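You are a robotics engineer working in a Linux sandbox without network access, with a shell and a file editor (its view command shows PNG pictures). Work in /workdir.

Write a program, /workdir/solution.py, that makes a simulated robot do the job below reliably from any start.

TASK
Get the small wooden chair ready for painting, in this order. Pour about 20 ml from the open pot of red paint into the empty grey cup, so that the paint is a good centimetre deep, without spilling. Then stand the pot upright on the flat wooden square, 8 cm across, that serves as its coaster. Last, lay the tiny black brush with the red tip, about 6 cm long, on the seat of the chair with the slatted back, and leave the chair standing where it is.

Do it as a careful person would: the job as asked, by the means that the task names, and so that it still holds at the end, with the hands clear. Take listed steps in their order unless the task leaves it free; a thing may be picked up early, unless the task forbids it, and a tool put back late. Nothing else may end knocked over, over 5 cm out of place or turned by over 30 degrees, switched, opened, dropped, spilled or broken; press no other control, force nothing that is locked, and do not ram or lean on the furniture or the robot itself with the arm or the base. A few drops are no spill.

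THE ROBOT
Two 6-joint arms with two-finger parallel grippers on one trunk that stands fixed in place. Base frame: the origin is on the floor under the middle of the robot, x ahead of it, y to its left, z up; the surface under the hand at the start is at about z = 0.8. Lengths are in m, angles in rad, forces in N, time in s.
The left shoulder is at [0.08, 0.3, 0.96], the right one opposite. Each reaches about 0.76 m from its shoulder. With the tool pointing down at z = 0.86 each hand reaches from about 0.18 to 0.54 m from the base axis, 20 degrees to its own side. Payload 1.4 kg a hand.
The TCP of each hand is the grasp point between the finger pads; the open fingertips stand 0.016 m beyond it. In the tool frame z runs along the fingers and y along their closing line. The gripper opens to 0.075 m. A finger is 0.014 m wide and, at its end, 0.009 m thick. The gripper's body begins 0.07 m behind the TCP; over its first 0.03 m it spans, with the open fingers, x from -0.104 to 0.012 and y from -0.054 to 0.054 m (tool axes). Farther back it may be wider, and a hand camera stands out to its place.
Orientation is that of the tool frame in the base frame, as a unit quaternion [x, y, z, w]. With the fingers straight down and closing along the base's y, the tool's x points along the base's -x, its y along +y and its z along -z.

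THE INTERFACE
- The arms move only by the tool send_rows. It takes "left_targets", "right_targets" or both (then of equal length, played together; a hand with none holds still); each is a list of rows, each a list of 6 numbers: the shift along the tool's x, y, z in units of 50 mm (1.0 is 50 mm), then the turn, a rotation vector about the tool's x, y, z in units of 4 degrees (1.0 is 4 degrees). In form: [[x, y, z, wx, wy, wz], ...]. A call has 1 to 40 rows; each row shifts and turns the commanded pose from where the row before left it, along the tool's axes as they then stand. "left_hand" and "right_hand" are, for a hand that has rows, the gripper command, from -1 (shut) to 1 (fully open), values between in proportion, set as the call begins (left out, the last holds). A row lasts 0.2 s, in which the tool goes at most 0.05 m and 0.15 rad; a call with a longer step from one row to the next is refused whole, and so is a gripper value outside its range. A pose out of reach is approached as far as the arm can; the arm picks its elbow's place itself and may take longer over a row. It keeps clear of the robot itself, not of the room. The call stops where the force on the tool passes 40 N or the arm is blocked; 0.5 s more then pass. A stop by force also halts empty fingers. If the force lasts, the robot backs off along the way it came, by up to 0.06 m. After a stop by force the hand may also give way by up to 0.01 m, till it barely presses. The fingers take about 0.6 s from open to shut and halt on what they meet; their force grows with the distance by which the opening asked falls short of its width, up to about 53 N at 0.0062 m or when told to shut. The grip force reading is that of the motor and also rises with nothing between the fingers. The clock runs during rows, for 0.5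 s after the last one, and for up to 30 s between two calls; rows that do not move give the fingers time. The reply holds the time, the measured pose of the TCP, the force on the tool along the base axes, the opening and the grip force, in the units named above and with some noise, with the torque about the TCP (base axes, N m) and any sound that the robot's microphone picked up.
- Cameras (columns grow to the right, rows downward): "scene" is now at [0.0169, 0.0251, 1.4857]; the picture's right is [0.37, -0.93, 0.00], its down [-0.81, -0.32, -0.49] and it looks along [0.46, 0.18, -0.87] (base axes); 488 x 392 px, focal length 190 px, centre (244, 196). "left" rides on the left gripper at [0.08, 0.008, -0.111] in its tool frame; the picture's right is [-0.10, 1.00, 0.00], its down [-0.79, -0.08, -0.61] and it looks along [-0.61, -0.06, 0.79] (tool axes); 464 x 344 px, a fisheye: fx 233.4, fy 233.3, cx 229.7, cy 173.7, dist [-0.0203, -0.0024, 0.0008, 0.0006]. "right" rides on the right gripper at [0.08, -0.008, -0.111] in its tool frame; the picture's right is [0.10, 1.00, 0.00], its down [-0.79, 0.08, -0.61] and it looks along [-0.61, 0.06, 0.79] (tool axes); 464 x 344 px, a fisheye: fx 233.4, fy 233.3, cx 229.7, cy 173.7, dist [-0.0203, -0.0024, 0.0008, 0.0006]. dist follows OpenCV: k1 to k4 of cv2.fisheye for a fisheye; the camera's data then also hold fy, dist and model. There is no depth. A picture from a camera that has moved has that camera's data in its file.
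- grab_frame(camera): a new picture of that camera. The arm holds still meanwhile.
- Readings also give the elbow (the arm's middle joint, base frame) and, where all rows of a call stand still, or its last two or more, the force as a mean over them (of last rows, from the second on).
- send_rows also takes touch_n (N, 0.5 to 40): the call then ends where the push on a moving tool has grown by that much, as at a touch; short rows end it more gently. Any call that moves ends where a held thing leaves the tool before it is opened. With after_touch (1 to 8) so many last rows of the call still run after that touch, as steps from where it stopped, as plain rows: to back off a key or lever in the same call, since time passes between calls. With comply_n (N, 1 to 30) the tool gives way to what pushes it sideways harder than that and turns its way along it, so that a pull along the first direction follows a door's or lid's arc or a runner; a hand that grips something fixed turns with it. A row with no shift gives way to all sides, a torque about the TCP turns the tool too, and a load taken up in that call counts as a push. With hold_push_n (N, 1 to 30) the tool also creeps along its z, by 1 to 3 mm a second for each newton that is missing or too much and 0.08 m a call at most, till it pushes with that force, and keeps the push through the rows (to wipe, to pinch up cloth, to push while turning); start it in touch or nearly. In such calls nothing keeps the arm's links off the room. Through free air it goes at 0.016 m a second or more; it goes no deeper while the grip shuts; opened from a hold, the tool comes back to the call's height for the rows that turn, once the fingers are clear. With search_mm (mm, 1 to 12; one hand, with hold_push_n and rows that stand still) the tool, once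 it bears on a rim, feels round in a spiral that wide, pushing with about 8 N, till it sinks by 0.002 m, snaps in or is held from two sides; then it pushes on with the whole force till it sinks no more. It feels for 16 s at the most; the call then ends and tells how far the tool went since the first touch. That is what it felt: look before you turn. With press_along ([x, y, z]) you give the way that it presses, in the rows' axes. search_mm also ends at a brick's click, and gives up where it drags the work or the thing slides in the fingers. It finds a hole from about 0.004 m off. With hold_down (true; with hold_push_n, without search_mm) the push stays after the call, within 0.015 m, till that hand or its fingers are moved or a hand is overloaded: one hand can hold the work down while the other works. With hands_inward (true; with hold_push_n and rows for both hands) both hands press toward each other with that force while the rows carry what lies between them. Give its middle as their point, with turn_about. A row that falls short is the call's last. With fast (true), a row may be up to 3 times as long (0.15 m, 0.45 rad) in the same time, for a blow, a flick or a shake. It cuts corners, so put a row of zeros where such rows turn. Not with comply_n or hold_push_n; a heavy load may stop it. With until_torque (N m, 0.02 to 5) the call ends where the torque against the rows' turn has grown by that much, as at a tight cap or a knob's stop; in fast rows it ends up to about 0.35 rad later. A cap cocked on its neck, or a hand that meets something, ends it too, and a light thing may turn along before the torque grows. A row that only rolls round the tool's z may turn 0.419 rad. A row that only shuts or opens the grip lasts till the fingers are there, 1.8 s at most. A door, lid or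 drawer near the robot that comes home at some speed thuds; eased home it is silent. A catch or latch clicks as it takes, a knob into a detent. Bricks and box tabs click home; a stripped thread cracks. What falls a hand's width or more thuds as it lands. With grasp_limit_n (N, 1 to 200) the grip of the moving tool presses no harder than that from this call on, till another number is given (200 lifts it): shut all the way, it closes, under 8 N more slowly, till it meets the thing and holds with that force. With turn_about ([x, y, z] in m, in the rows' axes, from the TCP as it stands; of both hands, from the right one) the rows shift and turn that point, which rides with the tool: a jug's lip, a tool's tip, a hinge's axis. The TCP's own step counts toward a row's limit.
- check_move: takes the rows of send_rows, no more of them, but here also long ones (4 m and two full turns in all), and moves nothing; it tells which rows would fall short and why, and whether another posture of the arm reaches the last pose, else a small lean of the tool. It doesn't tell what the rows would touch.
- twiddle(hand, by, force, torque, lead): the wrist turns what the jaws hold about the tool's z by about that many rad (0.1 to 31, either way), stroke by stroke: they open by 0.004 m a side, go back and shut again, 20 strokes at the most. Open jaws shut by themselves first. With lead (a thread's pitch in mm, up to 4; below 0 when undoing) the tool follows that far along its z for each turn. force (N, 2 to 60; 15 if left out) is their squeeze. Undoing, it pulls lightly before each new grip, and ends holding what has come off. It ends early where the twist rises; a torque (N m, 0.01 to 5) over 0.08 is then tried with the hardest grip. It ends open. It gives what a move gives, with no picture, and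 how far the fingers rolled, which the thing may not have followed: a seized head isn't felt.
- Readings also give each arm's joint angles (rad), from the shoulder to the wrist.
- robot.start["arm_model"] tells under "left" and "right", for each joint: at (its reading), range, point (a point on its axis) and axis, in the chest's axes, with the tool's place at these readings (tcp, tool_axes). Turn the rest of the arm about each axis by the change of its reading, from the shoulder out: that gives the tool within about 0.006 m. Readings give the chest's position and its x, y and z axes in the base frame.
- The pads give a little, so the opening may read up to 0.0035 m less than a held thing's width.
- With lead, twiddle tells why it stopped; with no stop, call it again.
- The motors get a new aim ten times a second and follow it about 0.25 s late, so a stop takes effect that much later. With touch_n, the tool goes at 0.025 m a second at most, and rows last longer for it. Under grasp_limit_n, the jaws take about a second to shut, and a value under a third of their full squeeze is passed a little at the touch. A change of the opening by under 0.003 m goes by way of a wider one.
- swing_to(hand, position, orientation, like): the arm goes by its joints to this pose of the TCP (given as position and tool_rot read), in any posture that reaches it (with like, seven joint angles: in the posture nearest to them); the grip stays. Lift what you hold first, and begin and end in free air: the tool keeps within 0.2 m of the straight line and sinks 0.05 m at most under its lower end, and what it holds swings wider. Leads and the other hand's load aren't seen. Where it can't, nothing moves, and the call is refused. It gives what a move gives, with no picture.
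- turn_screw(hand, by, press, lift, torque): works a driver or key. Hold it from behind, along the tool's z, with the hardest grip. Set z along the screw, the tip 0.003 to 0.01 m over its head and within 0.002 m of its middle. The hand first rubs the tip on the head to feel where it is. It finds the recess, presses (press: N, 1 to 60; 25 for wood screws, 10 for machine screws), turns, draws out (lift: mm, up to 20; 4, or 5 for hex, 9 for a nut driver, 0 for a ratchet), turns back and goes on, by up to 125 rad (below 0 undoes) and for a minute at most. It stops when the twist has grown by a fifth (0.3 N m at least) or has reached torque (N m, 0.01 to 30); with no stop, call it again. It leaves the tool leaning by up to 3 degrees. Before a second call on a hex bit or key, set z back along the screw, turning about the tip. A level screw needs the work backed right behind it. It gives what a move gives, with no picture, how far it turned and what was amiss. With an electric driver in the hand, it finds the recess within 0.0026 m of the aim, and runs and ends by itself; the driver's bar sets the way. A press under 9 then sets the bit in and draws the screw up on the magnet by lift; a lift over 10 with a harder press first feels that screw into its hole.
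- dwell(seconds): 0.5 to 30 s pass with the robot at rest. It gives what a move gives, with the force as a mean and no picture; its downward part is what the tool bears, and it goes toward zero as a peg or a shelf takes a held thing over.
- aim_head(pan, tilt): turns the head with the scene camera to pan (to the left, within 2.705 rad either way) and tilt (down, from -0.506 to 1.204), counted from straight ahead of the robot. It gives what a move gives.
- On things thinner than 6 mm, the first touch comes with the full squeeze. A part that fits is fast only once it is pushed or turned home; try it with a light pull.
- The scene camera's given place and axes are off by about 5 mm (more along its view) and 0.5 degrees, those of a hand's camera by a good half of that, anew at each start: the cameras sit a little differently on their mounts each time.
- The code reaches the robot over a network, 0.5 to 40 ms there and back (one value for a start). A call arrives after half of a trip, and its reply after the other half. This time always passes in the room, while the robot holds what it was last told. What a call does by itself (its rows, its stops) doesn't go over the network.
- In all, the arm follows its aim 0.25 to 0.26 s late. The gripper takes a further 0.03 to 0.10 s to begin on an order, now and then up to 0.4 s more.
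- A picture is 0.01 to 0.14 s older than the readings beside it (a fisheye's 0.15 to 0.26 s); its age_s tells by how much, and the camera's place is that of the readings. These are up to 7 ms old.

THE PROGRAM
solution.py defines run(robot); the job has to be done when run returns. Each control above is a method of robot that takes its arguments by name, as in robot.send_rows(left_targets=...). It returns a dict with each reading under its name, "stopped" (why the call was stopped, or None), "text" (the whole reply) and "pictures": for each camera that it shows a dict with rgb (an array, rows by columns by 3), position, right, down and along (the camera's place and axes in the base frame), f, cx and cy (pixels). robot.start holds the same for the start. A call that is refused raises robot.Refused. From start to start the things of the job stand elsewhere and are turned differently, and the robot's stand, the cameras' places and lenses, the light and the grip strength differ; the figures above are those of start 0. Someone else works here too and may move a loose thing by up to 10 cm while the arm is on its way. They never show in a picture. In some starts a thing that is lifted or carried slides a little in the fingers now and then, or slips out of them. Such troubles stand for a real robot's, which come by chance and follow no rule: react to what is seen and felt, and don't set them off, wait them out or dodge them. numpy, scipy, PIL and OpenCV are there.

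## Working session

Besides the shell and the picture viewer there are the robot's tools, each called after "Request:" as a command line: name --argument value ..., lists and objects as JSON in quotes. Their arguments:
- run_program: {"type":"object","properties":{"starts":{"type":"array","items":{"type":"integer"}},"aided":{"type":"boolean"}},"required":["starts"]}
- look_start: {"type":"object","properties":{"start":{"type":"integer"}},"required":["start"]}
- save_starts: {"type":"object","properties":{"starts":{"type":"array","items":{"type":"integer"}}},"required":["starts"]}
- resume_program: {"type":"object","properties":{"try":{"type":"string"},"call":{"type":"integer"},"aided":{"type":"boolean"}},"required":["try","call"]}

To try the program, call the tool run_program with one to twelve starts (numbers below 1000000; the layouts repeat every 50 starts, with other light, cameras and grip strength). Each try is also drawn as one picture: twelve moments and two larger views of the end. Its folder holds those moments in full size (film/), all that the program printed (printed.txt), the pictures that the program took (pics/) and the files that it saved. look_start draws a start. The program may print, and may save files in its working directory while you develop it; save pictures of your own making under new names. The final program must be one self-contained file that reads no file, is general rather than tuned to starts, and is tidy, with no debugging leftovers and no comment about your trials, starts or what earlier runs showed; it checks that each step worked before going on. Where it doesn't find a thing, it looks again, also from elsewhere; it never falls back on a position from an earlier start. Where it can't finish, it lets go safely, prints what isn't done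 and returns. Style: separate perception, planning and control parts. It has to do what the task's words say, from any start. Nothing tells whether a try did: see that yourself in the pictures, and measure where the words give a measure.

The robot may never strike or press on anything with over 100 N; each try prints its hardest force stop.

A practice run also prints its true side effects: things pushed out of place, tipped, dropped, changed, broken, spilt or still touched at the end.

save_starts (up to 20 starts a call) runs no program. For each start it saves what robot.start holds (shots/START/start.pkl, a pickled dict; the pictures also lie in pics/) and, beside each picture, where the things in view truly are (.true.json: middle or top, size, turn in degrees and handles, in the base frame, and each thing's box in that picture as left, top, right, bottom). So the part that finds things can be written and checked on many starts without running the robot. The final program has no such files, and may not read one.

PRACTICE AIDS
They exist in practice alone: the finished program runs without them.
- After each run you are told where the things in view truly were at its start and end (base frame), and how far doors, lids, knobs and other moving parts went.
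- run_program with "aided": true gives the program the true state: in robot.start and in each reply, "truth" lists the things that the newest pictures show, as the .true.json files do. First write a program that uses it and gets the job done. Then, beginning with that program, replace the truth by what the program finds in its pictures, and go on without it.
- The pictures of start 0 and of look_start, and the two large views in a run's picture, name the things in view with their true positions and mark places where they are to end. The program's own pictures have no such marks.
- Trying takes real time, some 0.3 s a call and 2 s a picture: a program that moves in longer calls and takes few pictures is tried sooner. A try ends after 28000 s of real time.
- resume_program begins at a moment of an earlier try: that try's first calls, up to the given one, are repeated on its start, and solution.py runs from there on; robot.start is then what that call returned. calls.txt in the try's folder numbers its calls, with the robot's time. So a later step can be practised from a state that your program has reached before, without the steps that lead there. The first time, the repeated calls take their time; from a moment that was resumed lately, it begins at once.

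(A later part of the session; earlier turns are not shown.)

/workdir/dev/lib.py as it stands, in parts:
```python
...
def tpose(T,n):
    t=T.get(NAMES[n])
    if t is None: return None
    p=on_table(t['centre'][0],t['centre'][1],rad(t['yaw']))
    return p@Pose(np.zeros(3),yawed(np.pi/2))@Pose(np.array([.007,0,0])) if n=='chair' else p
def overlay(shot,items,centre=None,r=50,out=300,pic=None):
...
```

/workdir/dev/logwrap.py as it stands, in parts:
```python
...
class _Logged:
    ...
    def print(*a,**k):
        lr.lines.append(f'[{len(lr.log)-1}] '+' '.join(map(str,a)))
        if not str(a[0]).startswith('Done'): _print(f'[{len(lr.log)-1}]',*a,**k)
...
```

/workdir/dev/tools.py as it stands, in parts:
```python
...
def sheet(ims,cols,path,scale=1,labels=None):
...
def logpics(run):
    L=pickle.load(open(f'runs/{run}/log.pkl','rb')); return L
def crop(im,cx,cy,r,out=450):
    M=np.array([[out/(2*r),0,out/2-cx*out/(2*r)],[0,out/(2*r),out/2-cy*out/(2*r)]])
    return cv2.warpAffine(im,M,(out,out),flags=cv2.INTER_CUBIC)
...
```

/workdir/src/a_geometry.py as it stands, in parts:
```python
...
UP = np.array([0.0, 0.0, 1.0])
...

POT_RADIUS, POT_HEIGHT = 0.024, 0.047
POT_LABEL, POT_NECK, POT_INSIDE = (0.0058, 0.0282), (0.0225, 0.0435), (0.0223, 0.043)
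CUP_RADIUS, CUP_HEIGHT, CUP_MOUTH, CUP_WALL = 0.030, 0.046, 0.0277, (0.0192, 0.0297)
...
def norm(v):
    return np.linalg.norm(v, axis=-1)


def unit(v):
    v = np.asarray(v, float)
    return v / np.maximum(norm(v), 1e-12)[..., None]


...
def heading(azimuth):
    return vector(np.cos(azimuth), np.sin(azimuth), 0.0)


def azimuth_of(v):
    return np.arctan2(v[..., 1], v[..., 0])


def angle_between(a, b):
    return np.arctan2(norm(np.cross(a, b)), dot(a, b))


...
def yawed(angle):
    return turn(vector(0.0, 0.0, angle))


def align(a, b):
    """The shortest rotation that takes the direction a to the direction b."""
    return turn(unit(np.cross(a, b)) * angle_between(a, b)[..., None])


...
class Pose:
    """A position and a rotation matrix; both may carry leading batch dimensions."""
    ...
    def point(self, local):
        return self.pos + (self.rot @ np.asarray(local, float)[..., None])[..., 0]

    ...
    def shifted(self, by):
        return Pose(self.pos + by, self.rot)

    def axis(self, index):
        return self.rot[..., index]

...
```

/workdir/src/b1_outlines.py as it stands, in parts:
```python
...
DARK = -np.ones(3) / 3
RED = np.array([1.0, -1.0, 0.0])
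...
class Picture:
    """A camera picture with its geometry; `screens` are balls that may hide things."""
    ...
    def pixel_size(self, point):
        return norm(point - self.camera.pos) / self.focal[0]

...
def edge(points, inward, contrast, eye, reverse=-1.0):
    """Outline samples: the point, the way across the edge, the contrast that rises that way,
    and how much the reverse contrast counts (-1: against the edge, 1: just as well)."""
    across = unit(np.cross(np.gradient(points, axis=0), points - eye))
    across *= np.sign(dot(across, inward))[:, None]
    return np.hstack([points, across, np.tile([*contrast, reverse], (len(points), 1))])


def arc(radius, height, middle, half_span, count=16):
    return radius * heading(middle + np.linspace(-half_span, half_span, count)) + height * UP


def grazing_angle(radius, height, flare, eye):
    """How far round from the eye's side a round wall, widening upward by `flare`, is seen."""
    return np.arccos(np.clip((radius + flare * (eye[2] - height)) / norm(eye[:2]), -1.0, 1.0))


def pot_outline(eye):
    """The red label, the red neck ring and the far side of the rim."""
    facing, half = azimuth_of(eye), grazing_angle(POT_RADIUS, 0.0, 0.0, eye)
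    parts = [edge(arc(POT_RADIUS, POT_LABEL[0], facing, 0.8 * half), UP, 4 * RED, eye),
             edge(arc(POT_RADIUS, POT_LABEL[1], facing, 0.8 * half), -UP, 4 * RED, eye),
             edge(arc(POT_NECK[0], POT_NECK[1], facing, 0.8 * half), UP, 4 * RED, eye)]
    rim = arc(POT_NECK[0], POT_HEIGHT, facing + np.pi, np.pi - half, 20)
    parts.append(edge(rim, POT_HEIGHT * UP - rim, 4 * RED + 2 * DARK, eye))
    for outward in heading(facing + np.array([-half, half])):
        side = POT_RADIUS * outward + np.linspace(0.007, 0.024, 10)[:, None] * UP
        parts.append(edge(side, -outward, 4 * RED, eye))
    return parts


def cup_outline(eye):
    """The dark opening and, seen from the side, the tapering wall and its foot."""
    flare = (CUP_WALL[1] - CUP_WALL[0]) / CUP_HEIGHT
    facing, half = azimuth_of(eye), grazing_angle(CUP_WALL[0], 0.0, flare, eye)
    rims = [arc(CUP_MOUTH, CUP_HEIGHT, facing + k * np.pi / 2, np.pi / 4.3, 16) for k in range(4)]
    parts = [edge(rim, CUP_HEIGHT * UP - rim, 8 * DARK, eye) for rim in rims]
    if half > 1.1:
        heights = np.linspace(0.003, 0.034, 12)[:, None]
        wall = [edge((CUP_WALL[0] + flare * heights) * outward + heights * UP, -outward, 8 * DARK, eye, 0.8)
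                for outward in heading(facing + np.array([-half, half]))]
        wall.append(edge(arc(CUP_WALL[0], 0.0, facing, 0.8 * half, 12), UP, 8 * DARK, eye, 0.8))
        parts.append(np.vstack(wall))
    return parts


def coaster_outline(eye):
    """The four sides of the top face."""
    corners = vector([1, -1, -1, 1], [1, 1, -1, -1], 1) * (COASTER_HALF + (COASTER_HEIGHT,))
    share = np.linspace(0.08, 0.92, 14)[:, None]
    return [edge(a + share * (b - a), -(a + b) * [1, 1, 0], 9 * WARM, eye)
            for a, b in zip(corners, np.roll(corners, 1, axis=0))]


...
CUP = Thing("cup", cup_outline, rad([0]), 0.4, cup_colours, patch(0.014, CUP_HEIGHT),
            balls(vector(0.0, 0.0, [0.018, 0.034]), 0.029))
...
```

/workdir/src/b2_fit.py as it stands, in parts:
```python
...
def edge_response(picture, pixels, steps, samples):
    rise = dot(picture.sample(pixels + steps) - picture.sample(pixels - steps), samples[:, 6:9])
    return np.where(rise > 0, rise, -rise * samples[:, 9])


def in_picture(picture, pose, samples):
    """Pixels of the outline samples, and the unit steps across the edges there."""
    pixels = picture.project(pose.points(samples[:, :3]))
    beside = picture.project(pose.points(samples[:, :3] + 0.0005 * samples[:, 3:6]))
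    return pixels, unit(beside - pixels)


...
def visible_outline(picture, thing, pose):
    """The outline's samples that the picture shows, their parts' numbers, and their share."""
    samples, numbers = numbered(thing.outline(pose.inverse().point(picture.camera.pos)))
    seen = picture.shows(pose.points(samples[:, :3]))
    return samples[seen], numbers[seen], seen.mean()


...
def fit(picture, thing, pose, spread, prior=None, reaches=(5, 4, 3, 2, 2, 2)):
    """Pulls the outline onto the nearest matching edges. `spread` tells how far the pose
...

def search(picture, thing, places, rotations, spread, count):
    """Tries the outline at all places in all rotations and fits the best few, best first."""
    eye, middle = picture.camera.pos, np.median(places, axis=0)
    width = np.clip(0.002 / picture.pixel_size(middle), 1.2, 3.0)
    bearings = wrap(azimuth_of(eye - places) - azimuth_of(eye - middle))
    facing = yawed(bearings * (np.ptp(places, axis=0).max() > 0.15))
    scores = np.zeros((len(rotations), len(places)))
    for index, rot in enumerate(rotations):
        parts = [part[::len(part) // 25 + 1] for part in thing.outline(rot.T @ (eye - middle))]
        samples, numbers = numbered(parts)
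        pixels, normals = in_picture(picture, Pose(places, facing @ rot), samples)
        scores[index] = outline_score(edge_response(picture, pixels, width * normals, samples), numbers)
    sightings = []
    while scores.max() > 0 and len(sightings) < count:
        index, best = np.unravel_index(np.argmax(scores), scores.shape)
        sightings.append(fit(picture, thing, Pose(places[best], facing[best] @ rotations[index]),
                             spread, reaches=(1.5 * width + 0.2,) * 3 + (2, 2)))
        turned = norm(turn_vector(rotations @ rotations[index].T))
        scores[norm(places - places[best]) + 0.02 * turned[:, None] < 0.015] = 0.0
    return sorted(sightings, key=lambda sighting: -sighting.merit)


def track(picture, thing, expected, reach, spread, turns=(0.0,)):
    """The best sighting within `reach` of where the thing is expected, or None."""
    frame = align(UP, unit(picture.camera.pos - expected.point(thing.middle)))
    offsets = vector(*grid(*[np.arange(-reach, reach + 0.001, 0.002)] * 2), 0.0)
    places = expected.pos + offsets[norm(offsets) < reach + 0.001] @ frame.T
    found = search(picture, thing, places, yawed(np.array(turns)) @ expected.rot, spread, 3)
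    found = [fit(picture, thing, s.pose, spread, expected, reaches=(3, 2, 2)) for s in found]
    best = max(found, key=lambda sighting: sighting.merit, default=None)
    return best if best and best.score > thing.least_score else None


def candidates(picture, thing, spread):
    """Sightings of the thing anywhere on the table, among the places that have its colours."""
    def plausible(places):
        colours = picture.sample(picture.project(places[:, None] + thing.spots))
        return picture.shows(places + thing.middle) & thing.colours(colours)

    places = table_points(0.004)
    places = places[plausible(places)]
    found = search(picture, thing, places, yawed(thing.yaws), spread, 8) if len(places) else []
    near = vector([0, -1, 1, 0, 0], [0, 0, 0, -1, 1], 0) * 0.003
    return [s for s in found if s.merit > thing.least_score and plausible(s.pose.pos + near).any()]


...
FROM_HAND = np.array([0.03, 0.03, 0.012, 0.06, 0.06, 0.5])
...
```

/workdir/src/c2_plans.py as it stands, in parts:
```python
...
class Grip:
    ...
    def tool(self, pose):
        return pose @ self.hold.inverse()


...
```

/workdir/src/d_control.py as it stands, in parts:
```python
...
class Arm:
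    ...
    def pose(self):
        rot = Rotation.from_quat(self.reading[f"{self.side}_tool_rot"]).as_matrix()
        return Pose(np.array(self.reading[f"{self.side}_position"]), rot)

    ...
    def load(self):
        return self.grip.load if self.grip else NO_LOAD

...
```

Request:
run_program --starts '[11]' --aided true

```text
start 11: the program ran to its end; ended at 278 s after 165 calls; force stops 0; side effects: none; picture: runs/008_start11/film.png
truly, at the start (base frame, m): pot of red paint middle [0.51, -0.076, 0.823], turned 52.0 degrees; paint mixing cup middle [0.44, 0.015, 0.823], turned -53.0 degrees; seat blank middle [0.49, -0.223, 0.804], turned 129.0 degrees; small wooden chair middle [0.448, 0.338, 0.885], turned 119.0 degrees; rinsing glass middle [0.665, 0.305, 0.846], turned 180.0 degrees; lid of the green paint middle [0.67, 0.195, 0.845], turned 180.0 degrees; pot of green paint middle [0.67, 0.195, 0.823], turned 180.0 degrees; model table middle [0.71, 0.425, 0.85], turned 172.0 degrees; lid of the red paint middle [0.7, 0.1, 0.806], turned -180.0 degrees
truly, at the end (base frame, m): pot of red paint middle [0.49, -0.221, 0.832], turned 81.0 degrees; paint mixing cup middle [0.44, 0.015, 0.823], turned -53.0 degrees; seat blank middle [0.49, -0.223, 0.804], turned 129.0 degrees; stubby brush middle [0.435, 0.331, 0.873], turned 86.0 degrees; small wooden chair middle [0.452, 0.338, 0.885], turned 119.0 degrees
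truly, parts that move: teach arm fore link turns from 0 (shut) to 100 (open) degrees: 0 at the start, 0 to 0 on the way, 0 at the end; teach arm hand turns from 0 (shut) to 110 (open) degrees: 0 at the start, 0 to 0 on the way, 0 at the end
[9] Trying again: the right arm cannot go straight to [ 0.508 -0.049  0.853].
```

```bash
cd /workdir; cat runs/008_start11/notes.txt; du -sh runs/008_start11
```

```text
[6] scene pot[524.,-64.,-1.] cup[452.,27.,-27.] coaster[502.,-211.,-50.] brush[475.,138.,-120.] chair[453.,345.,-152.]
[6] fetch pot right pitch 5 lean 0 stop None
[9] sight pot 0.42 vis 1.00 d[-9.3,-1.,-19.3] r[-14.5,-7.4,0.1] w75.0
[9] Trying again: the right arm cannot go straight to [ 0.508 -0.049  0.853].
[13] scene pot[524.,-64.,-1.] cup[452.,26.,-27.] coaster[502.,-211.,-51.] brush[476.,139.,-120.] chair[453.,345.,-152.]
[13] fetch pot right pitch 5 lean 0 stop None
[16] sight pot 0.39 vis 1.00 d[-11.8,-0.4,4.6] r[1.4,-2.,-0.] w75.0
[18] sight pot 0.55 vis 1.00 d[-0.4,-3.7,-1.] r[0.5,-0.3,0.] w75.0
[20] sight pot 0.60 vis 1.00 d[-1.3,-1.4,0.6] r[0.4,-0.,-0.] w75.0
[25] hold pot 0.64 vis 0.95 d[-1.1,-0.3,2.] r[-0.7,0.2,-0.] w46.3
[28] hold pot 0.51 vis 0.94 d[0.,1.,-1.1] r[-0.3,0.1,0.] w46.3
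[28] sight cup 1.00 vis 1.00 d[-11.5,-5.9,12.4] r[2.9,1.3,-0.] w46.3
[30] hold pot 0.52 vis 0.94 d[-0.1,0.2,0.1] r[-0.,-0.,0.] w46.3
[30] sight cup 0.99 vis 1.00 d[-3.2,0.6,-2.4] r[0.6,-0.1,-0.] w46.3
[32] sight cup 0.94 vis 1.00 d[-2.9,-6.,5.] r[-3.6,-1.9,-0.] w46.3
[32] depth 0. 0.
[34] hold pot 0.45 vis 0.93 d[-0.3,-0.6,0.8] r[0.4,-0.1,-0.] w46.3
[34] sight cup 0.66 vis 1.00 d[-0.3,-7.2,3.4] r[-0.6,-1.7,-0.] w46.3
[34] tilt [36.,35.8]
[36] hold pot 0.46 vis 0.94 d[0.1,0.5,-0.5] r[-0.2,0.1,-0.] w46.3
[36] sight cup 0.62 vis 0.99 d[0.,2.5,-1.5] r[0.4,-1.3,-0.] w46.3
[36] tilt [42.8,41.5]
[38] hold pot 0.40 vis 0.93 d[0.2,-0.4,-0.] r[0.2,-0.2,0.] w46.1
[38] sight cup 0.73 vis 0.90 d[0.4,-1.1,-1.] r[0.9,1.2,0.] w46.1
[38] tilt [48.5,48.5]
[40] hold pot 0.44 vis 0.93 d[-0.2,0.4,-0.] r[-0.1,0.,0.] w46.1
[40] sight cup 0.81 vis 0.89 d[-0.7,1.8,-0.6] r[-0.6,-1.2,-0.] w46.1
[40] tilt [52.,52.1]
[48] hold pot 0.48 vis 0.94 d[0.4,0.5,-0.2] r[-0.2,0.2,0.] w46.0
[48] sight cup 0.75 vis 1.00 d[-2.4,-2.3,4.5] r[-3.4,1.8,-0.] w46.0
[48] tilt [25.,28.5]
[50] sight cup 0.73 vis 1.00 d[0.1,1.,-1.9] r[0.4,3.5,0.] w46.0
[50] depth 0.0125 16.3
[52] hold pot 0.40 vis 0.93 d[-0.2,-0.4,0.3] r[0.3,0.,0.] w46.0
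[52] sight cup 0.71 vis 1.00 d[2.,1.,-2.1] r[0.7,0.8,-0.] w46.0
[52] tilt [36.,36.5]
[54] hold pot 0.45 vis 0.93 d[-0.2,-0.1,-0.3] r[-0.1,0.,0.] w46.0
[54] sight cup 0.65 vis 0.98 d[0.5,0.5,-1.] r[2.3,-2.8,0.] w46.0
[54] tilt [43.5,39.9]
[56] hold pot 0.47 vis 0.93 d[0.1,0.3,-0.] r[0.1,-0.2,0.] w46.0
[56] sight cup 0.74 vis 0.91 d[0.2,0.2,-0.4] r[0.2,0.2,-0.] w46.0
[56] tilt [46.9,47.1]
[58] hold pot 0.47 vis 0.93 d[0.,-0.2,0.1] r[0.,0.,0.] w46.0
[58] sight cup 0.71 vis 0.88 d[-0.5,-0.6,-0.6] r[0.2,0.,0.] w46.0
[58] tilt [54.1,53.8]
[60] hold pot 0.43 vis 0.93 d[-0.4,0.3,-0.1] r[0.1,0.1,0.] w46.0
[60] sight cup 0.83 vis 0.90 d[0.2,1.9,-2.4] r[0.7,1.,0.] w46.0
[60] tilt [55.8,55.8]
[68] hold pot 0.47 vis 0.93 d[0.5,0.1,0.1] r[-0.1,-0.,0.] w46.0
[68] sight cup 0.60 vis 1.00 d[-2.,-2.1,4.8] r[-3.6,4.4,0.] w46.0
[68] tilt [25.,30.3]
[70] sight cup 0.72 vis 1.00 d[0.2,-0.8,1.8] r[-0.3,-3.5,0.] w46.0
[70] depth 0.0128 16.7
[72] hold pot 0.42 vis 0.95 d[-0.4,-1.3,0.6] r[0.3,-0.1,-0.] w46.0
[72] sight cup 0.69 vis 1.00 d[2.4,-2.6,0.5] r[0.6,-0.5,-0.] w46.0
[72] tilt [37.1,36.8]
[74] hold pot 0.46 vis 0.94 d[0.5,1.,-0.5] r[-0.2,0.3,0.] w46.0
[74] sight cup 0.72 vis 0.98 d[-0.8,2.3,-2.3] r[0.6,-3.8,0.] w46.0
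[74] tilt [43.8,41.4]
[76] hold pot 0.47 vis 0.94 d[-0.1,0.4,-0.2] r[-0.1,0.,0.] w46.0
[76] sight cup 0.70 vis 0.93 d[0.8,1.1,-0.3] r[1.6,-1.,-0.] w46.0
[76] tilt [48.4,46.3]
[78] hold pot 0.49 vis 0.93 d[-0.,0.1,0.2] r[0.,-0.4,-0.] w46.0
[78] sight cup 0.76 vis 0.89 d[-0.,-0.7,-0.4] r[0.4,0.6,0.] w46.0
[78] tilt [53.3,53.4]
[80] hold pot 0.44 vis 0.92 d[-0.2,-0.2,0.] r[0.2,-0.,0.] w46.0
[80] sight cup 0.75 vis 0.89 d[-0.3,1.,-1.6] r[-0.,1.,0.] w46.0
[80] tilt [59.2,59.4]
[88] hold pot 0.49 vis 0.93 d[0.1,0.,-0.3] r[-0.2,0.1,0.] w45.9
[88] sight cup 0.76 vis 1.00 d[-1.4,-1.9,5.8] r[-3.5,-0.4,-0.] w45.9
[88] tilt [25.,28.1]
[90] sight cup 0.76 vis 1.00 d[-0.1,-0.4,0.5] r[-0.4,0.2,-0.] w45.9
[90] depth 0.0144 19.1
[92] sight cup 0.74 vis 1.00 d[-0.1,-0.6,0.5] r[-0.3,0.1,-0.] w45.9
[92] depth 0.0144 19.1
[94] sight cup 0.80 vis 1.00 d[-0.,-0.3,0.4] r[-0.2,0.1,0.] w45.9
[94] depth 0.0143 19.
[96] sight cup 0.81 vis 1.00 d[0.,-0.3,0.5] r[-0.3,-0.1,-0.] w45.9
[96] depth 0.0143 18.9
[97] Done: pouring the paint.
[98] scene cup[452.,26.,-27.] coaster[502.,-211.,-51.] brush[476.,139.,-120.] chair[453.,345.,-152.]
[98] fetch pot right pitch 4 lean 0 stop None
[101] hold pot 0.66 vis 0.93 d[-0.5,0.6,0.7] r[-0.2,-0.4,-0.] w45.9
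[101] sight coaster 0.76 vis 0.82 d[-8.4,-7.5,2.5] r[-1.8,-0.9,-1.3] w45.9
[103] hold pot 0.66 vis 0.94 d[-0.,-0.4,-0.2] r[0.,0.2,0.] w45.9
[103] sight coaster 0.84 vis 0.71 d[-5.1,-1.3,-4.9] r[0.8,0.,-0.2] w45.9
[105] hold pot 0.62 vis 0.93 d[0.2,-0.1,0.5] r[-0.1,-0.2,0.] w45.9
[105] sight coaster 0.84 vis 0.59 d[0.5,1.5,3.4] r[0.5,-0.8,0.1] w45.9
[115] touch [1.8,1.3,2.5]
[118] sight pot 0.34 vis 1.00 d[0.5,0.5,1.2] r[1.3,-1.3,-0.] w75.1
[119] on coaster [0.1,4.1,12.7] 1.9
[119] Done: standing the pot on its coaster.
[122] scene cup[452.,26.,-27.] coaster[502.,-210.,-50.] brush[476.,139.,-120.] chair[453.,345.,-152.] pot[504.,-211.,-54.]
[122] fetch brush left pitch 10 lean 0 stop None
[125] sight brush 0.94 vis 1.00 d[-4.8,-12.2,-0.6] r[0.1,-0.1,2.4] w21.8
[127] sight brush 0.73 vis 1.00 d[-2.7,-5.5,-2.6] r[-0.2,0.1,-4.] w21.8
[129] sight brush 0.88 vis 1.00 d[-4.3,0.,1.1] r[1.,-0.5,4.4] w21.8
[143] hold brush 0.84 vis 0.50 d[0.8,0.9,-1.6] r[0.3,-0.1,-0.1] w3.8
[146] hold brush 0.91 vis 0.53 d[2.4,-0.7,-2.] r[-0.3,0.,0.5] w3.8
[146] sight chair 0.60 vis 0.99 d[-6.6,-1.8,4.] r[2.,-2.,4.3] w3.8
[148] hold brush 0.92 vis 0.53 d[-0.1,-0.6,-1.8] r[-0.2,-0.,0.3] w3.8
[148] sight chair 0.58 vis 0.95 d[-3.5,-3.,-2.] r[0.2,0.3,-0.5] w3.8
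[150] hold brush 0.92 vis 0.53 d[-0.1,-0.4,-1.7] r[-0.2,-0.,0.1] w3.8
[150] sight chair 0.60 vis 0.94 d[-1.4,-1.4,0.] r[0.2,-0.4,0.] w3.8
[159] touch [0.4,-0.5,-3.3]
[162] sight brush 0.95 vis 1.00 d[5.1,3.,5.7] r[-0.9,-0.,-0.9] w17.6
[163] on seat [5.9,0.7,72.1] -120.9
[163] Done: laying the brush on the chair.
cpu 21
45M	runs/008_start11
```

View /workdir/runs/008_start11/film.png

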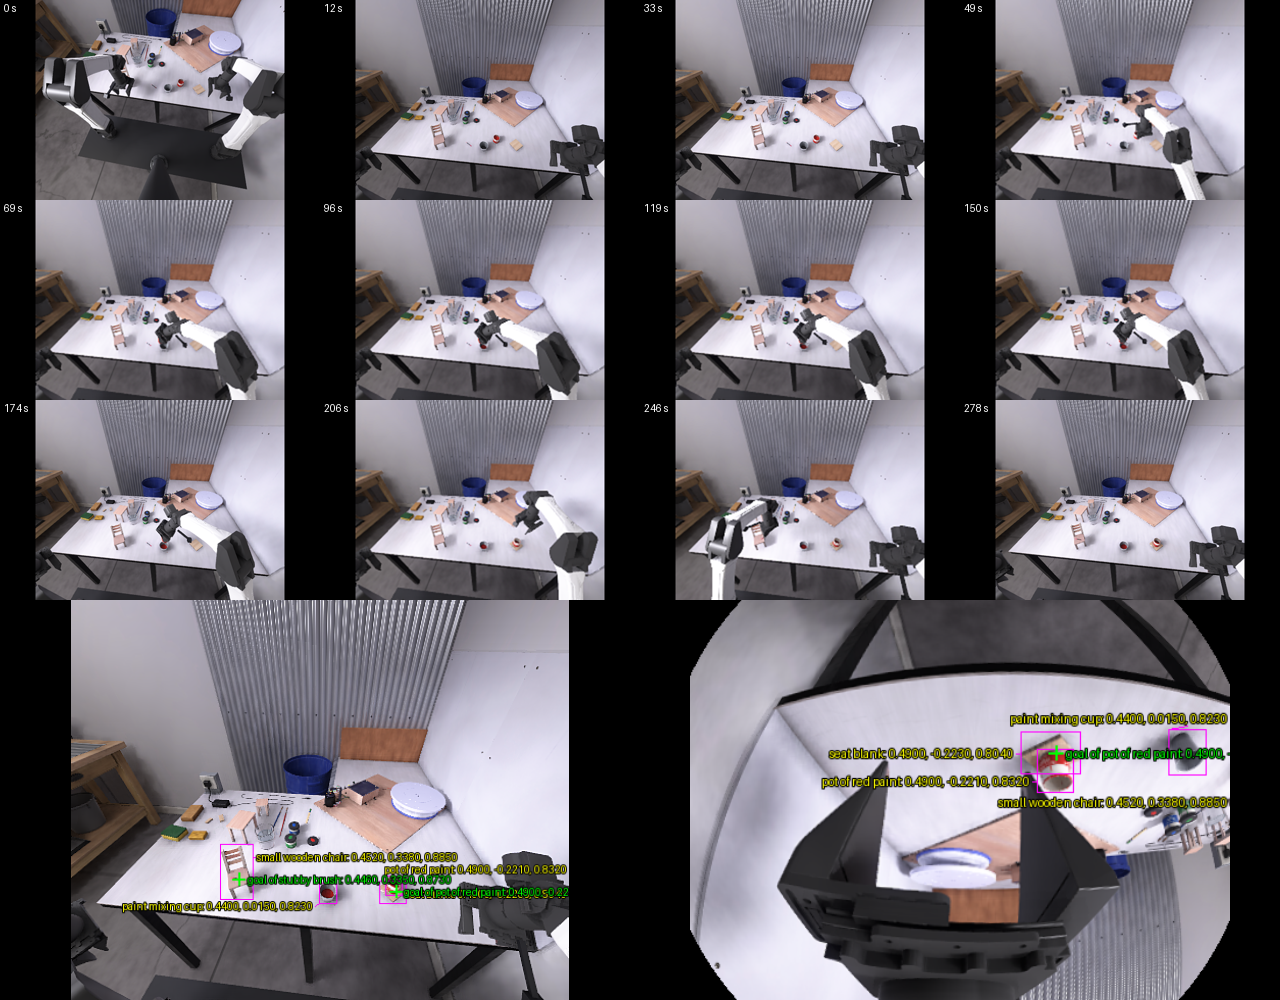

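```bash
cd /workdir; cat > dev/view.py <<'EOF'
from dev.lib import *
def unplain(x):
    if isinstance(x,tuple) and x[0]=='pose': return Pose(x[1],x[2])
    return x
class Run:
    def __init__(s,name):
        s.name=name; s.L=logpics(name); s.N=pickle.load(open(f'runs/{name}/notes.pkl','rb'))
    def shot(s,i): return pic(s.L,i)
    def sights(s,i=None,thing=None,kinds=('sight','hold')):
        for j,k,a in s.N:
            if k in kinds and (i is None or j==i) and (thing is None or a[0]==thing):
                yield j,MODELS[a[0]],unplain(a[1]),(a[2] and unplain(a[2][1])),a
    def truth(s,i,name):
        for n,k,r in s.L[i::-1]:
            for t in r.get('truth',[]):
                if t['name']==NAMES[name]: return t
    def tile(s,i,r=70,out=320,marks=True,centre=None):
        S=list(s.sights(i)); sh=s.shot(i)
        if not S: return crop(sh['rgb'],230,150,r*1.5,out)[::-1,::-1].copy()
        items=[(m,p or e) for _,m,e,p,_ in S[::-1]]
        c=np.mean([p.point(m.middle) for m,p in items],0) if centre is None else centre
        return overlay(sh,items if marks else [],c,r,out)[::-1,::-1].copy()
if __name__=='__main__':
    R=Run(sys.argv[1]); idx=[int(x) for x in sys.argv[2].split(',')]; r=int(sys.argv[3]) if len(sys.argv)>3 else 70
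    sheet([R.tile(abs(i),r,marks=i>0) for i in idx],4,'pics/a.png',labels=idx)
EOF
python -m dev.view 008_start11 9,16,32,34,-36,-38,-40,42,46,-50,-70,-80,82,86,90,-96 85
```

```text
(no output)
```

View /workdir/pics/a.png

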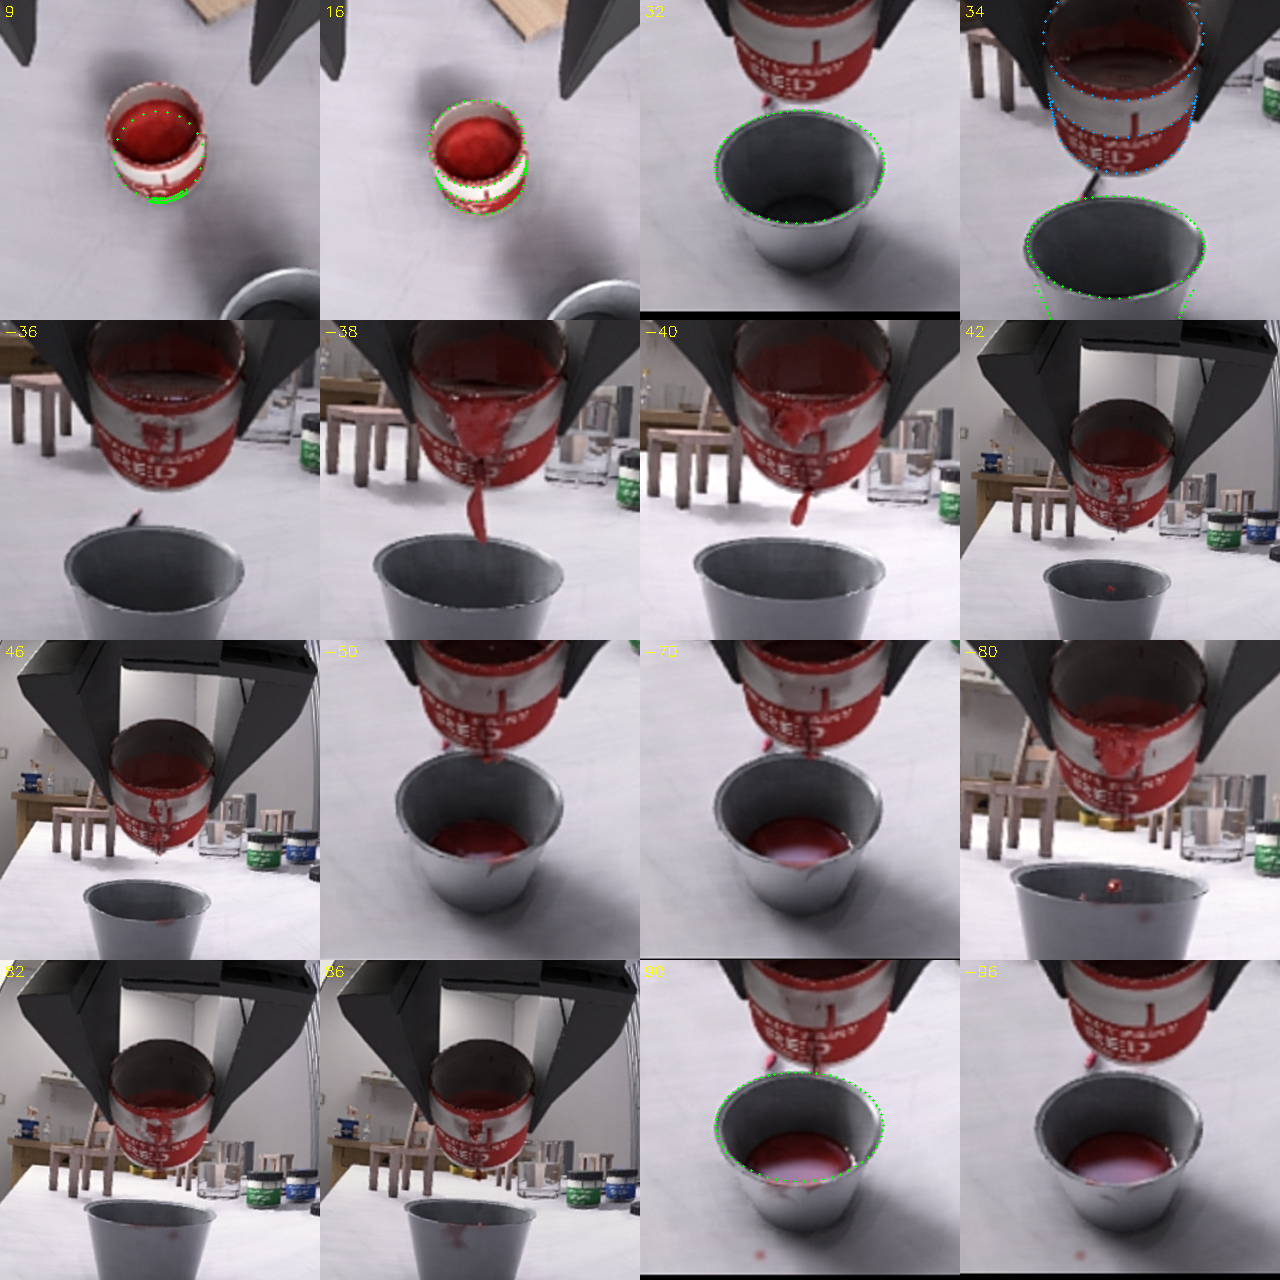

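```bash
cd /workdir; cat > dev/al.py <<'EOF'
from dev.view import *
def report(name):
    R=Run(name)
    for j,k,a in R.N:
        if k=='tilt':
            p=R.truth(j,'pot'); c=R.truth(j,'cup')
            S={m.name:(pp,aa) for _,m,e,pp,aa in R.sights(j)}
            if S['pot'][0] is None or S['cup'][0] is None: continue
            pot,cup=S['pot'][0],S['cup'][0]
            arm=S['pot'][1][3]; tool=unplain(arm[2]); az=azimuth_of(np.cross(tool.axis(1),UP)); az=azimuth_of(-pot.axis(2)); Y=yawed(az)
            est=(align(UP,cup.axis(2)).T@(pot.point([0,0,POT_HEIGHT/2])-cup.point([0,0,CUP_HEIGHT/2])))@Y
            tr=(np.array(p['centre'])-np.array(c['centre']))@Y
            print(j,'tilt %.1f'%a[0][1],'est',np.round(est*1000,1),'true',np.round(tr*1000,1),p['size'],{k:v for k,v in p.items() if k not in('name','centre','size','box','yaw')} if j<36 else '')
if __name__=='__main__': report(sys.argv[1])
EOF
python -m dev.al 008_start11; python - <<'EOF'
from tools import *
L=pickle.load(open('/workdir/runs/005_start13/log.pkl','rb'))
print(len(L), type(L[0]), [ (i,list(x[-1].get('pictures',{}))) for i,x in enumerate(L) if isinstance(x,tuple) and x[-1].get('pictures')][-60:])
EOF
```

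```text
34 tilt 35.8 est [21.2 -0.3 69.3] true [14.6 -1.9 74. ] [0.048, 0.048, 0.047] {'tilt': 36, 'foot_top_z': [0.858, 0.936]}
36 tilt 41.5 est [14.  -1.2 75.4] true [ 9.3 -1.5 79. ] [0.048, 0.048, 0.047] 
38 tilt 48.5 est [14.5  1.5 75.6] true [ 9.4 -1.2 77. ] [0.048, 0.048, 0.047] 
40 tilt 52.1 est [ 9.9 -3.7 75.2] true [ 6.  -3.9 76. ] [0.048, 0.048, 0.047] 
48 tilt 28.5 est [18.4 -0.2 65.2] true [11.5 -1.6 73. ] [0.048, 0.048, 0.047] 
52 tilt 36.5 est [15.7  2.  79.8] true [11.7  0.9 83. ] [0.048, 0.048, 0.047] 
54 tilt 39.9 est [17.1 -2.3 74.4] true [11.9 -2.6 77. ] [0.048, 0.048, 0.047] 
56 tilt 47.1 est [14.5  0.1 75.3] true [10.3 -0.8 77. ] [0.048, 0.048, 0.047] 
58 tilt 53.8 est [12.2 -0.3 76.5] true [ 7.1 -1.2 77. ] [0.048, 0.048, 0.047] 
60 tilt 55.8 est [ 7.3 -0.3 75.1] true [ 4.4 -2.4 73. ] [0.048, 0.048, 0.047] 
68 tilt 30.3 est [17.6  0.3 69.2] true [12.3 -3.6 75. ] [0.048, 0.048, 0.047] 
72 tilt 36.8 est [18.8  1.1 74.8] true [14.  -3.6 79. ] [0.048, 0.048, 0.047] 
74 tilt 41.4 est [14.3 -5.6 75. ] true [ 9.6 -6.1 77. ] [0.048, 0.048, 0.047] 
76 tilt 46.3 est [13.1  0.6 74.7] true [ 8.5  0.5 76. ] [0.048, 0.048, 0.047] 
78 tilt 53.4 est [11.9  1.7 75.6] true [ 6.7 -0.3 76. ] [0.048, 0.048, 0.047] 
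80 tilt 59.4 est [ 7.4  0.5 72.9] true [ 5.3 -2.1 72. ] [0.048, 0.048, 0.047] 
88 tilt 28.1 est [19.6 -5.3 68.3] true [13.3 -6.6 76. ] [0.048, 0.048, 0.047] 
76 <class 'tuple'> [(0, ['scene', 'right', 'left']), (7, ['left']), (9, ['right']), (11, ['right']), (13, ['right']), (15, ['right']), (17, ['right']), (19, ['right']), (21, ['left']), (23, ['right']), (25, ['left']), (27, ['right']), (29, ['left']), (31, ['left']), (32, ['right']), (34, ['right']), (36, ['left']), (38, ['left']), (39, ['right']), (41, ['right']), (43, ['left']), (45, ['left']), (46, ['right']), (48, ['right']), (50, ['left']), (52, ['left']), (53, ['right']), (55, ['right']), (57, ['left']), (59, ['left']), (60, ['right']), (62, ['right']), (64, ['left']), (66, ['right']), (68, ['left']), (70, ['right']), (72, ['left']), (74, ['left']), (75, ['scene'])]
```

```bash
cd /workdir; python - <<'EOF'
from dev.view import *
from dev.data import D
R=Run('008_start11'); ims=[]
for i in (30,32,36,80):
    _,m,e,p,_=[x for x in R.sights(i,'cup')][0]
    P=Picture(R.shot(i)); r=.04/P.pixel_size(p.pos)
    ims.append(overlay(R.shot(i),[],p.point([0,0,.033]),r,400)[::-1,::-1].copy())
for s in (1,2,4,5,7,8,9,10):
    for lab,cam,shot,rd in D[s]['views'][::-1]:
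        if lab=='cup' and cam=='right':
            P=Picture(shot); x=track(P,CUP,tpose(D[s]['truth'],'cup'),.035,FROM_HAND)
            if x: ims.append(overlay(shot,[],x.pose.point([0,0,.033]),.04/P.pixel_size(x.pose.pos),400)[::-1,::-1].copy()); break
sheet(ims[:12],4,'pics/a.png',scale=.8)
EOF
```

```text
(no output)
```

View /workdir/pics/a.png

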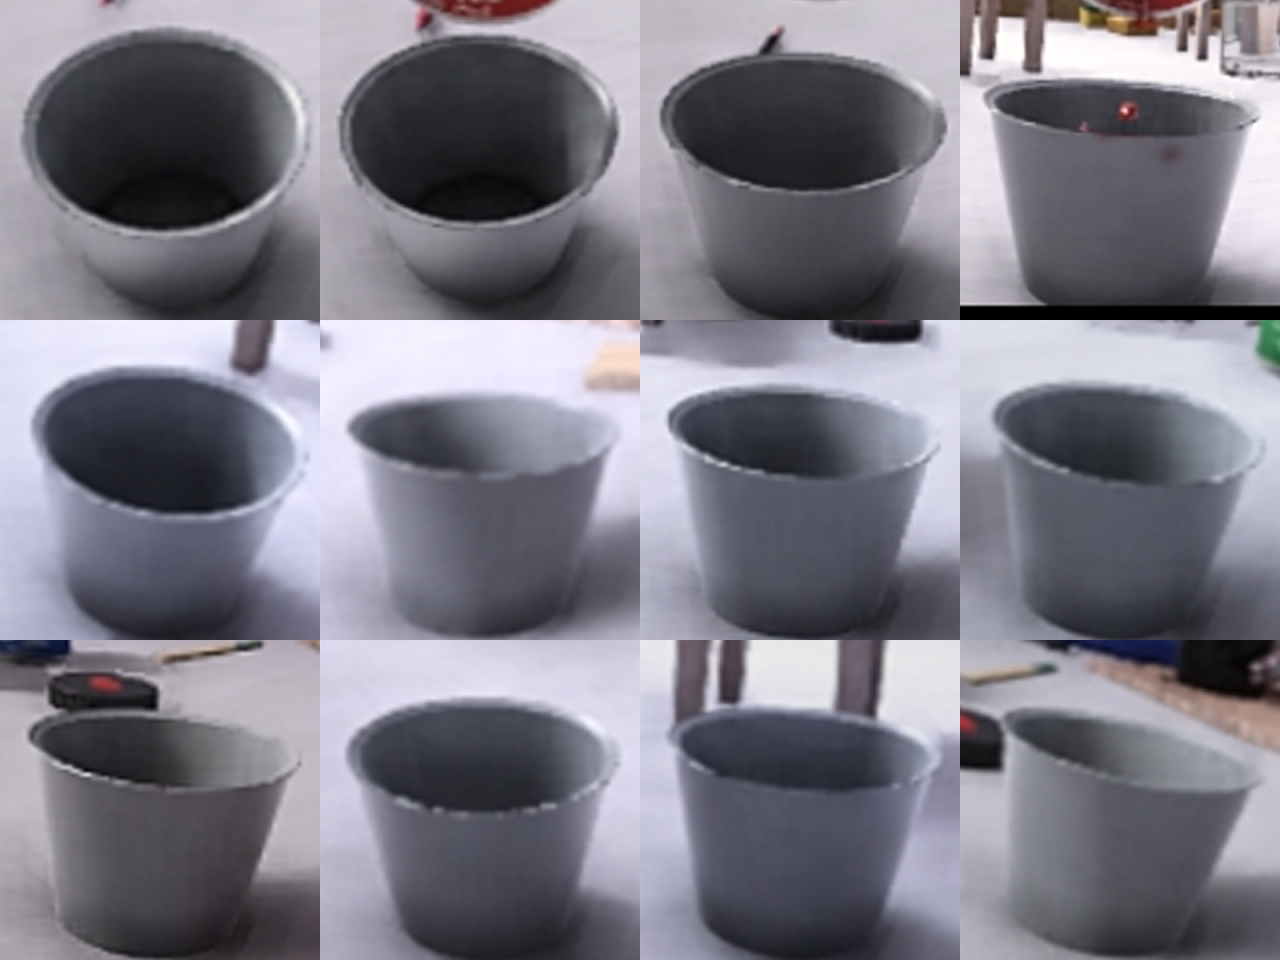

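```bash
cd /workdir; python - <<'EOF'
def sub(path, old, new, count=1):
    s=open(path).read(); assert old in s, (path, old); open(path,'w').write(s.replace(old,new,count))
s=open('src/b1_outlines.py').read()
a=s.index('def cup_outline'); b=s.index('def coaster_outline')
s=s[:a]+'''def cup_outline(eye):
    """The dark opening behind the near lip, the lip's outer edge round the far side and,
    seen from the side, the tapering wall and its foot."""
    flare = (CUP_WALL[1] - CUP_WALL[0]) / CUP_HEIGHT
    facing, half = azimuth_of(eye), grazing_angle(CUP_WALL[0], 0.0, flare, eye)
    lip = CUP_RADIUS if norm(eye) < 0.4 else CUP_MOUTH
    rims = [arc(CUP_MOUTH, CUP_HEIGHT, facing, 0.85, 16)]
    rims += [arc(lip, CUP_HEIGHT - 0.0007, facing + k * np.pi / 2, 0.73, 16) for k in (1, 2, 3)]
    parts = [edge(rim, CUP_HEIGHT * UP - rim, 8 * DARK, eye) for rim in rims]
    if half > 1.0:
        heights = np.linspace(0.004, 0.036, 20)[:, None]
        wall = [edge((CUP_WALL[0] + flare * heights) * outward + heights * UP, -outward, 8 * DARK, eye, 0.8)
                for outward in heading(facing + np.array([-half, half]))]
        wall.append(edge(arc(CUP_WALL[0], 0.0005, facing, 0.8 * half, 14), UP, 8 * DARK, eye, 0.8))
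        parts.append(np.vstack(wall))
    return parts


'''+s[b:]
open('src/b1_outlines.py','w').write(s)
sub('src/b1_outlines.py','''    parts.append(edge(rim, POT_HEIGHT * UP - rim, 4 * RED + 2 * DARK, eye))
''','''    parts.append(edge(rim, POT_HEIGHT * UP - rim, 4 * RED + 2 * DARK, eye))
    if norm(eye) < 0.4:
        rim = arc(POT_MOUTH, POT_HEIGHT - 0.0005, facing + np.pi, 1.2, 16)
        parts.append(edge(rim, rim - POT_HEIGHT * UP, 8 * RED, eye))
''')
sub('src/a_geometry.py','POT_RADIUS, POT_HEIGHT = 0.024, 0.047','POT_RADIUS, POT_HEIGHT, POT_MOUTH = 0.024, 0.047, 0.0208')
sub('src/b2_fit.py','def search(picture, thing, places, rotations, spread, count):','def search(picture, thing, places, rotations, spread, count, apart):')
sub('src/b2_fit.py','0.02 * turned[:, None] < 0.015]','0.02 * turned[:, None] < apart]')
sub('src/b2_fit.py','@ expected.rot, spread, 3)','@ expected.rot, spread, 6, 0.0035)')
sub('src/b2_fit.py','yawed(thing.yaws), spread, 8) if','yawed(thing.yaws), spread, 8, 0.015) if')
sub('src/b2_fit.py','''    best = max(found, key=lambda sighting: sighting.merit, default=None)
''','''    best = max(found, default=None, key=lambda sighting: sighting.merit * np.exp(
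        -(angle_between(sighting.pose.axis(2), expected.axis(2)) / 0.3) ** 2))
''')
EOF
cat > dev/cal2.py <<'EOF'
import dev.lib as lib
from dev.view import *
from dev.data import D
from scipy.optimize import minimize
R=Run('008_start11'); S=[]
for i,m,e,p,a in R.sights(thing='cup'):
    if i in (28,30,32,34,36,38,40,48,60,80,90): S.append([Picture(R.shot(i)),p,R.shot(i)])
for s in D:
    for lab,cam,shot,rd in D[s]['views']:
        if lab=='cup':
            P=Picture(shot); x=track(P,CUP,tpose(D[s]['truth'],'cup'),.035,FROM_HAND)
            if x and x.visible>.9: S.append([P,x.pose,shot])
print(len(S))
LOOSE=np.array([.05,.05,.05,.2,.2,.5])
def offsets(P,pose):
    samples,numbers,_=visible_outline(P,CUP,pose); pix,nor=in_picture(P,pose,samples); o=np.arange(-3,3.1,.25)
    resp=edge_response(P,pix+o[:,None,None]*nor,nor,samples); return o[resp.argmax(0)]*P.pixel_size(pose.pos)*1000,resp.max(0),numbers,samples
def cost(x):
    lib.CUP_MOUTH=x[0]/1000; lib.CUP_WALL=(x[1]/1000,x[2]/1000); t=0
    for s in S:
        r=fit(s[0],CUP,s[1],LOOSE,reaches=(3,2,2)); samples,numbers,_=visible_outline(s[0],CUP,r.pose); pix,nor=in_picture(s[0],r.pose,samples)
        t+=np.tanh(.5*edge_response(s[0],pix,nor,samples)).mean()
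    return -t/len(S)
for s in S: s[1]=fit(s[0],CUP,s[1].shifted(.006*unit(s[1].pos-s[0].camera.pos)),LOOSE).pose
for x0 in ([28,20.5,29],):
    r=minimize(cost,x0,method='Nelder-Mead',options=dict(maxfev=50,initial_simplex=np.array(x0)+np.vstack([np.zeros(3),np.eye(3)*.7]))); print(r.x,r.fun)
cost(r.x); ims=[]
for s in S[:11:2]+S[11::3]:
    p=fit(s[0],CUP,s[1],LOOSE).pose; ims.append(overlay(s[2],[(CUP,p)],p.point([0,0,.03]),.042/s[0].pixel_size(p.pos),320)[::-1,::-1].copy())
sheet(ims[:12],4,'pics/a.png')
EOF
time python -m dev.cal2
```

```text
33
[28.908 20.241 28.911] -0.5672249309030982
real	0m49.550s
user	0m49.428s
sys	0m0.336s
```

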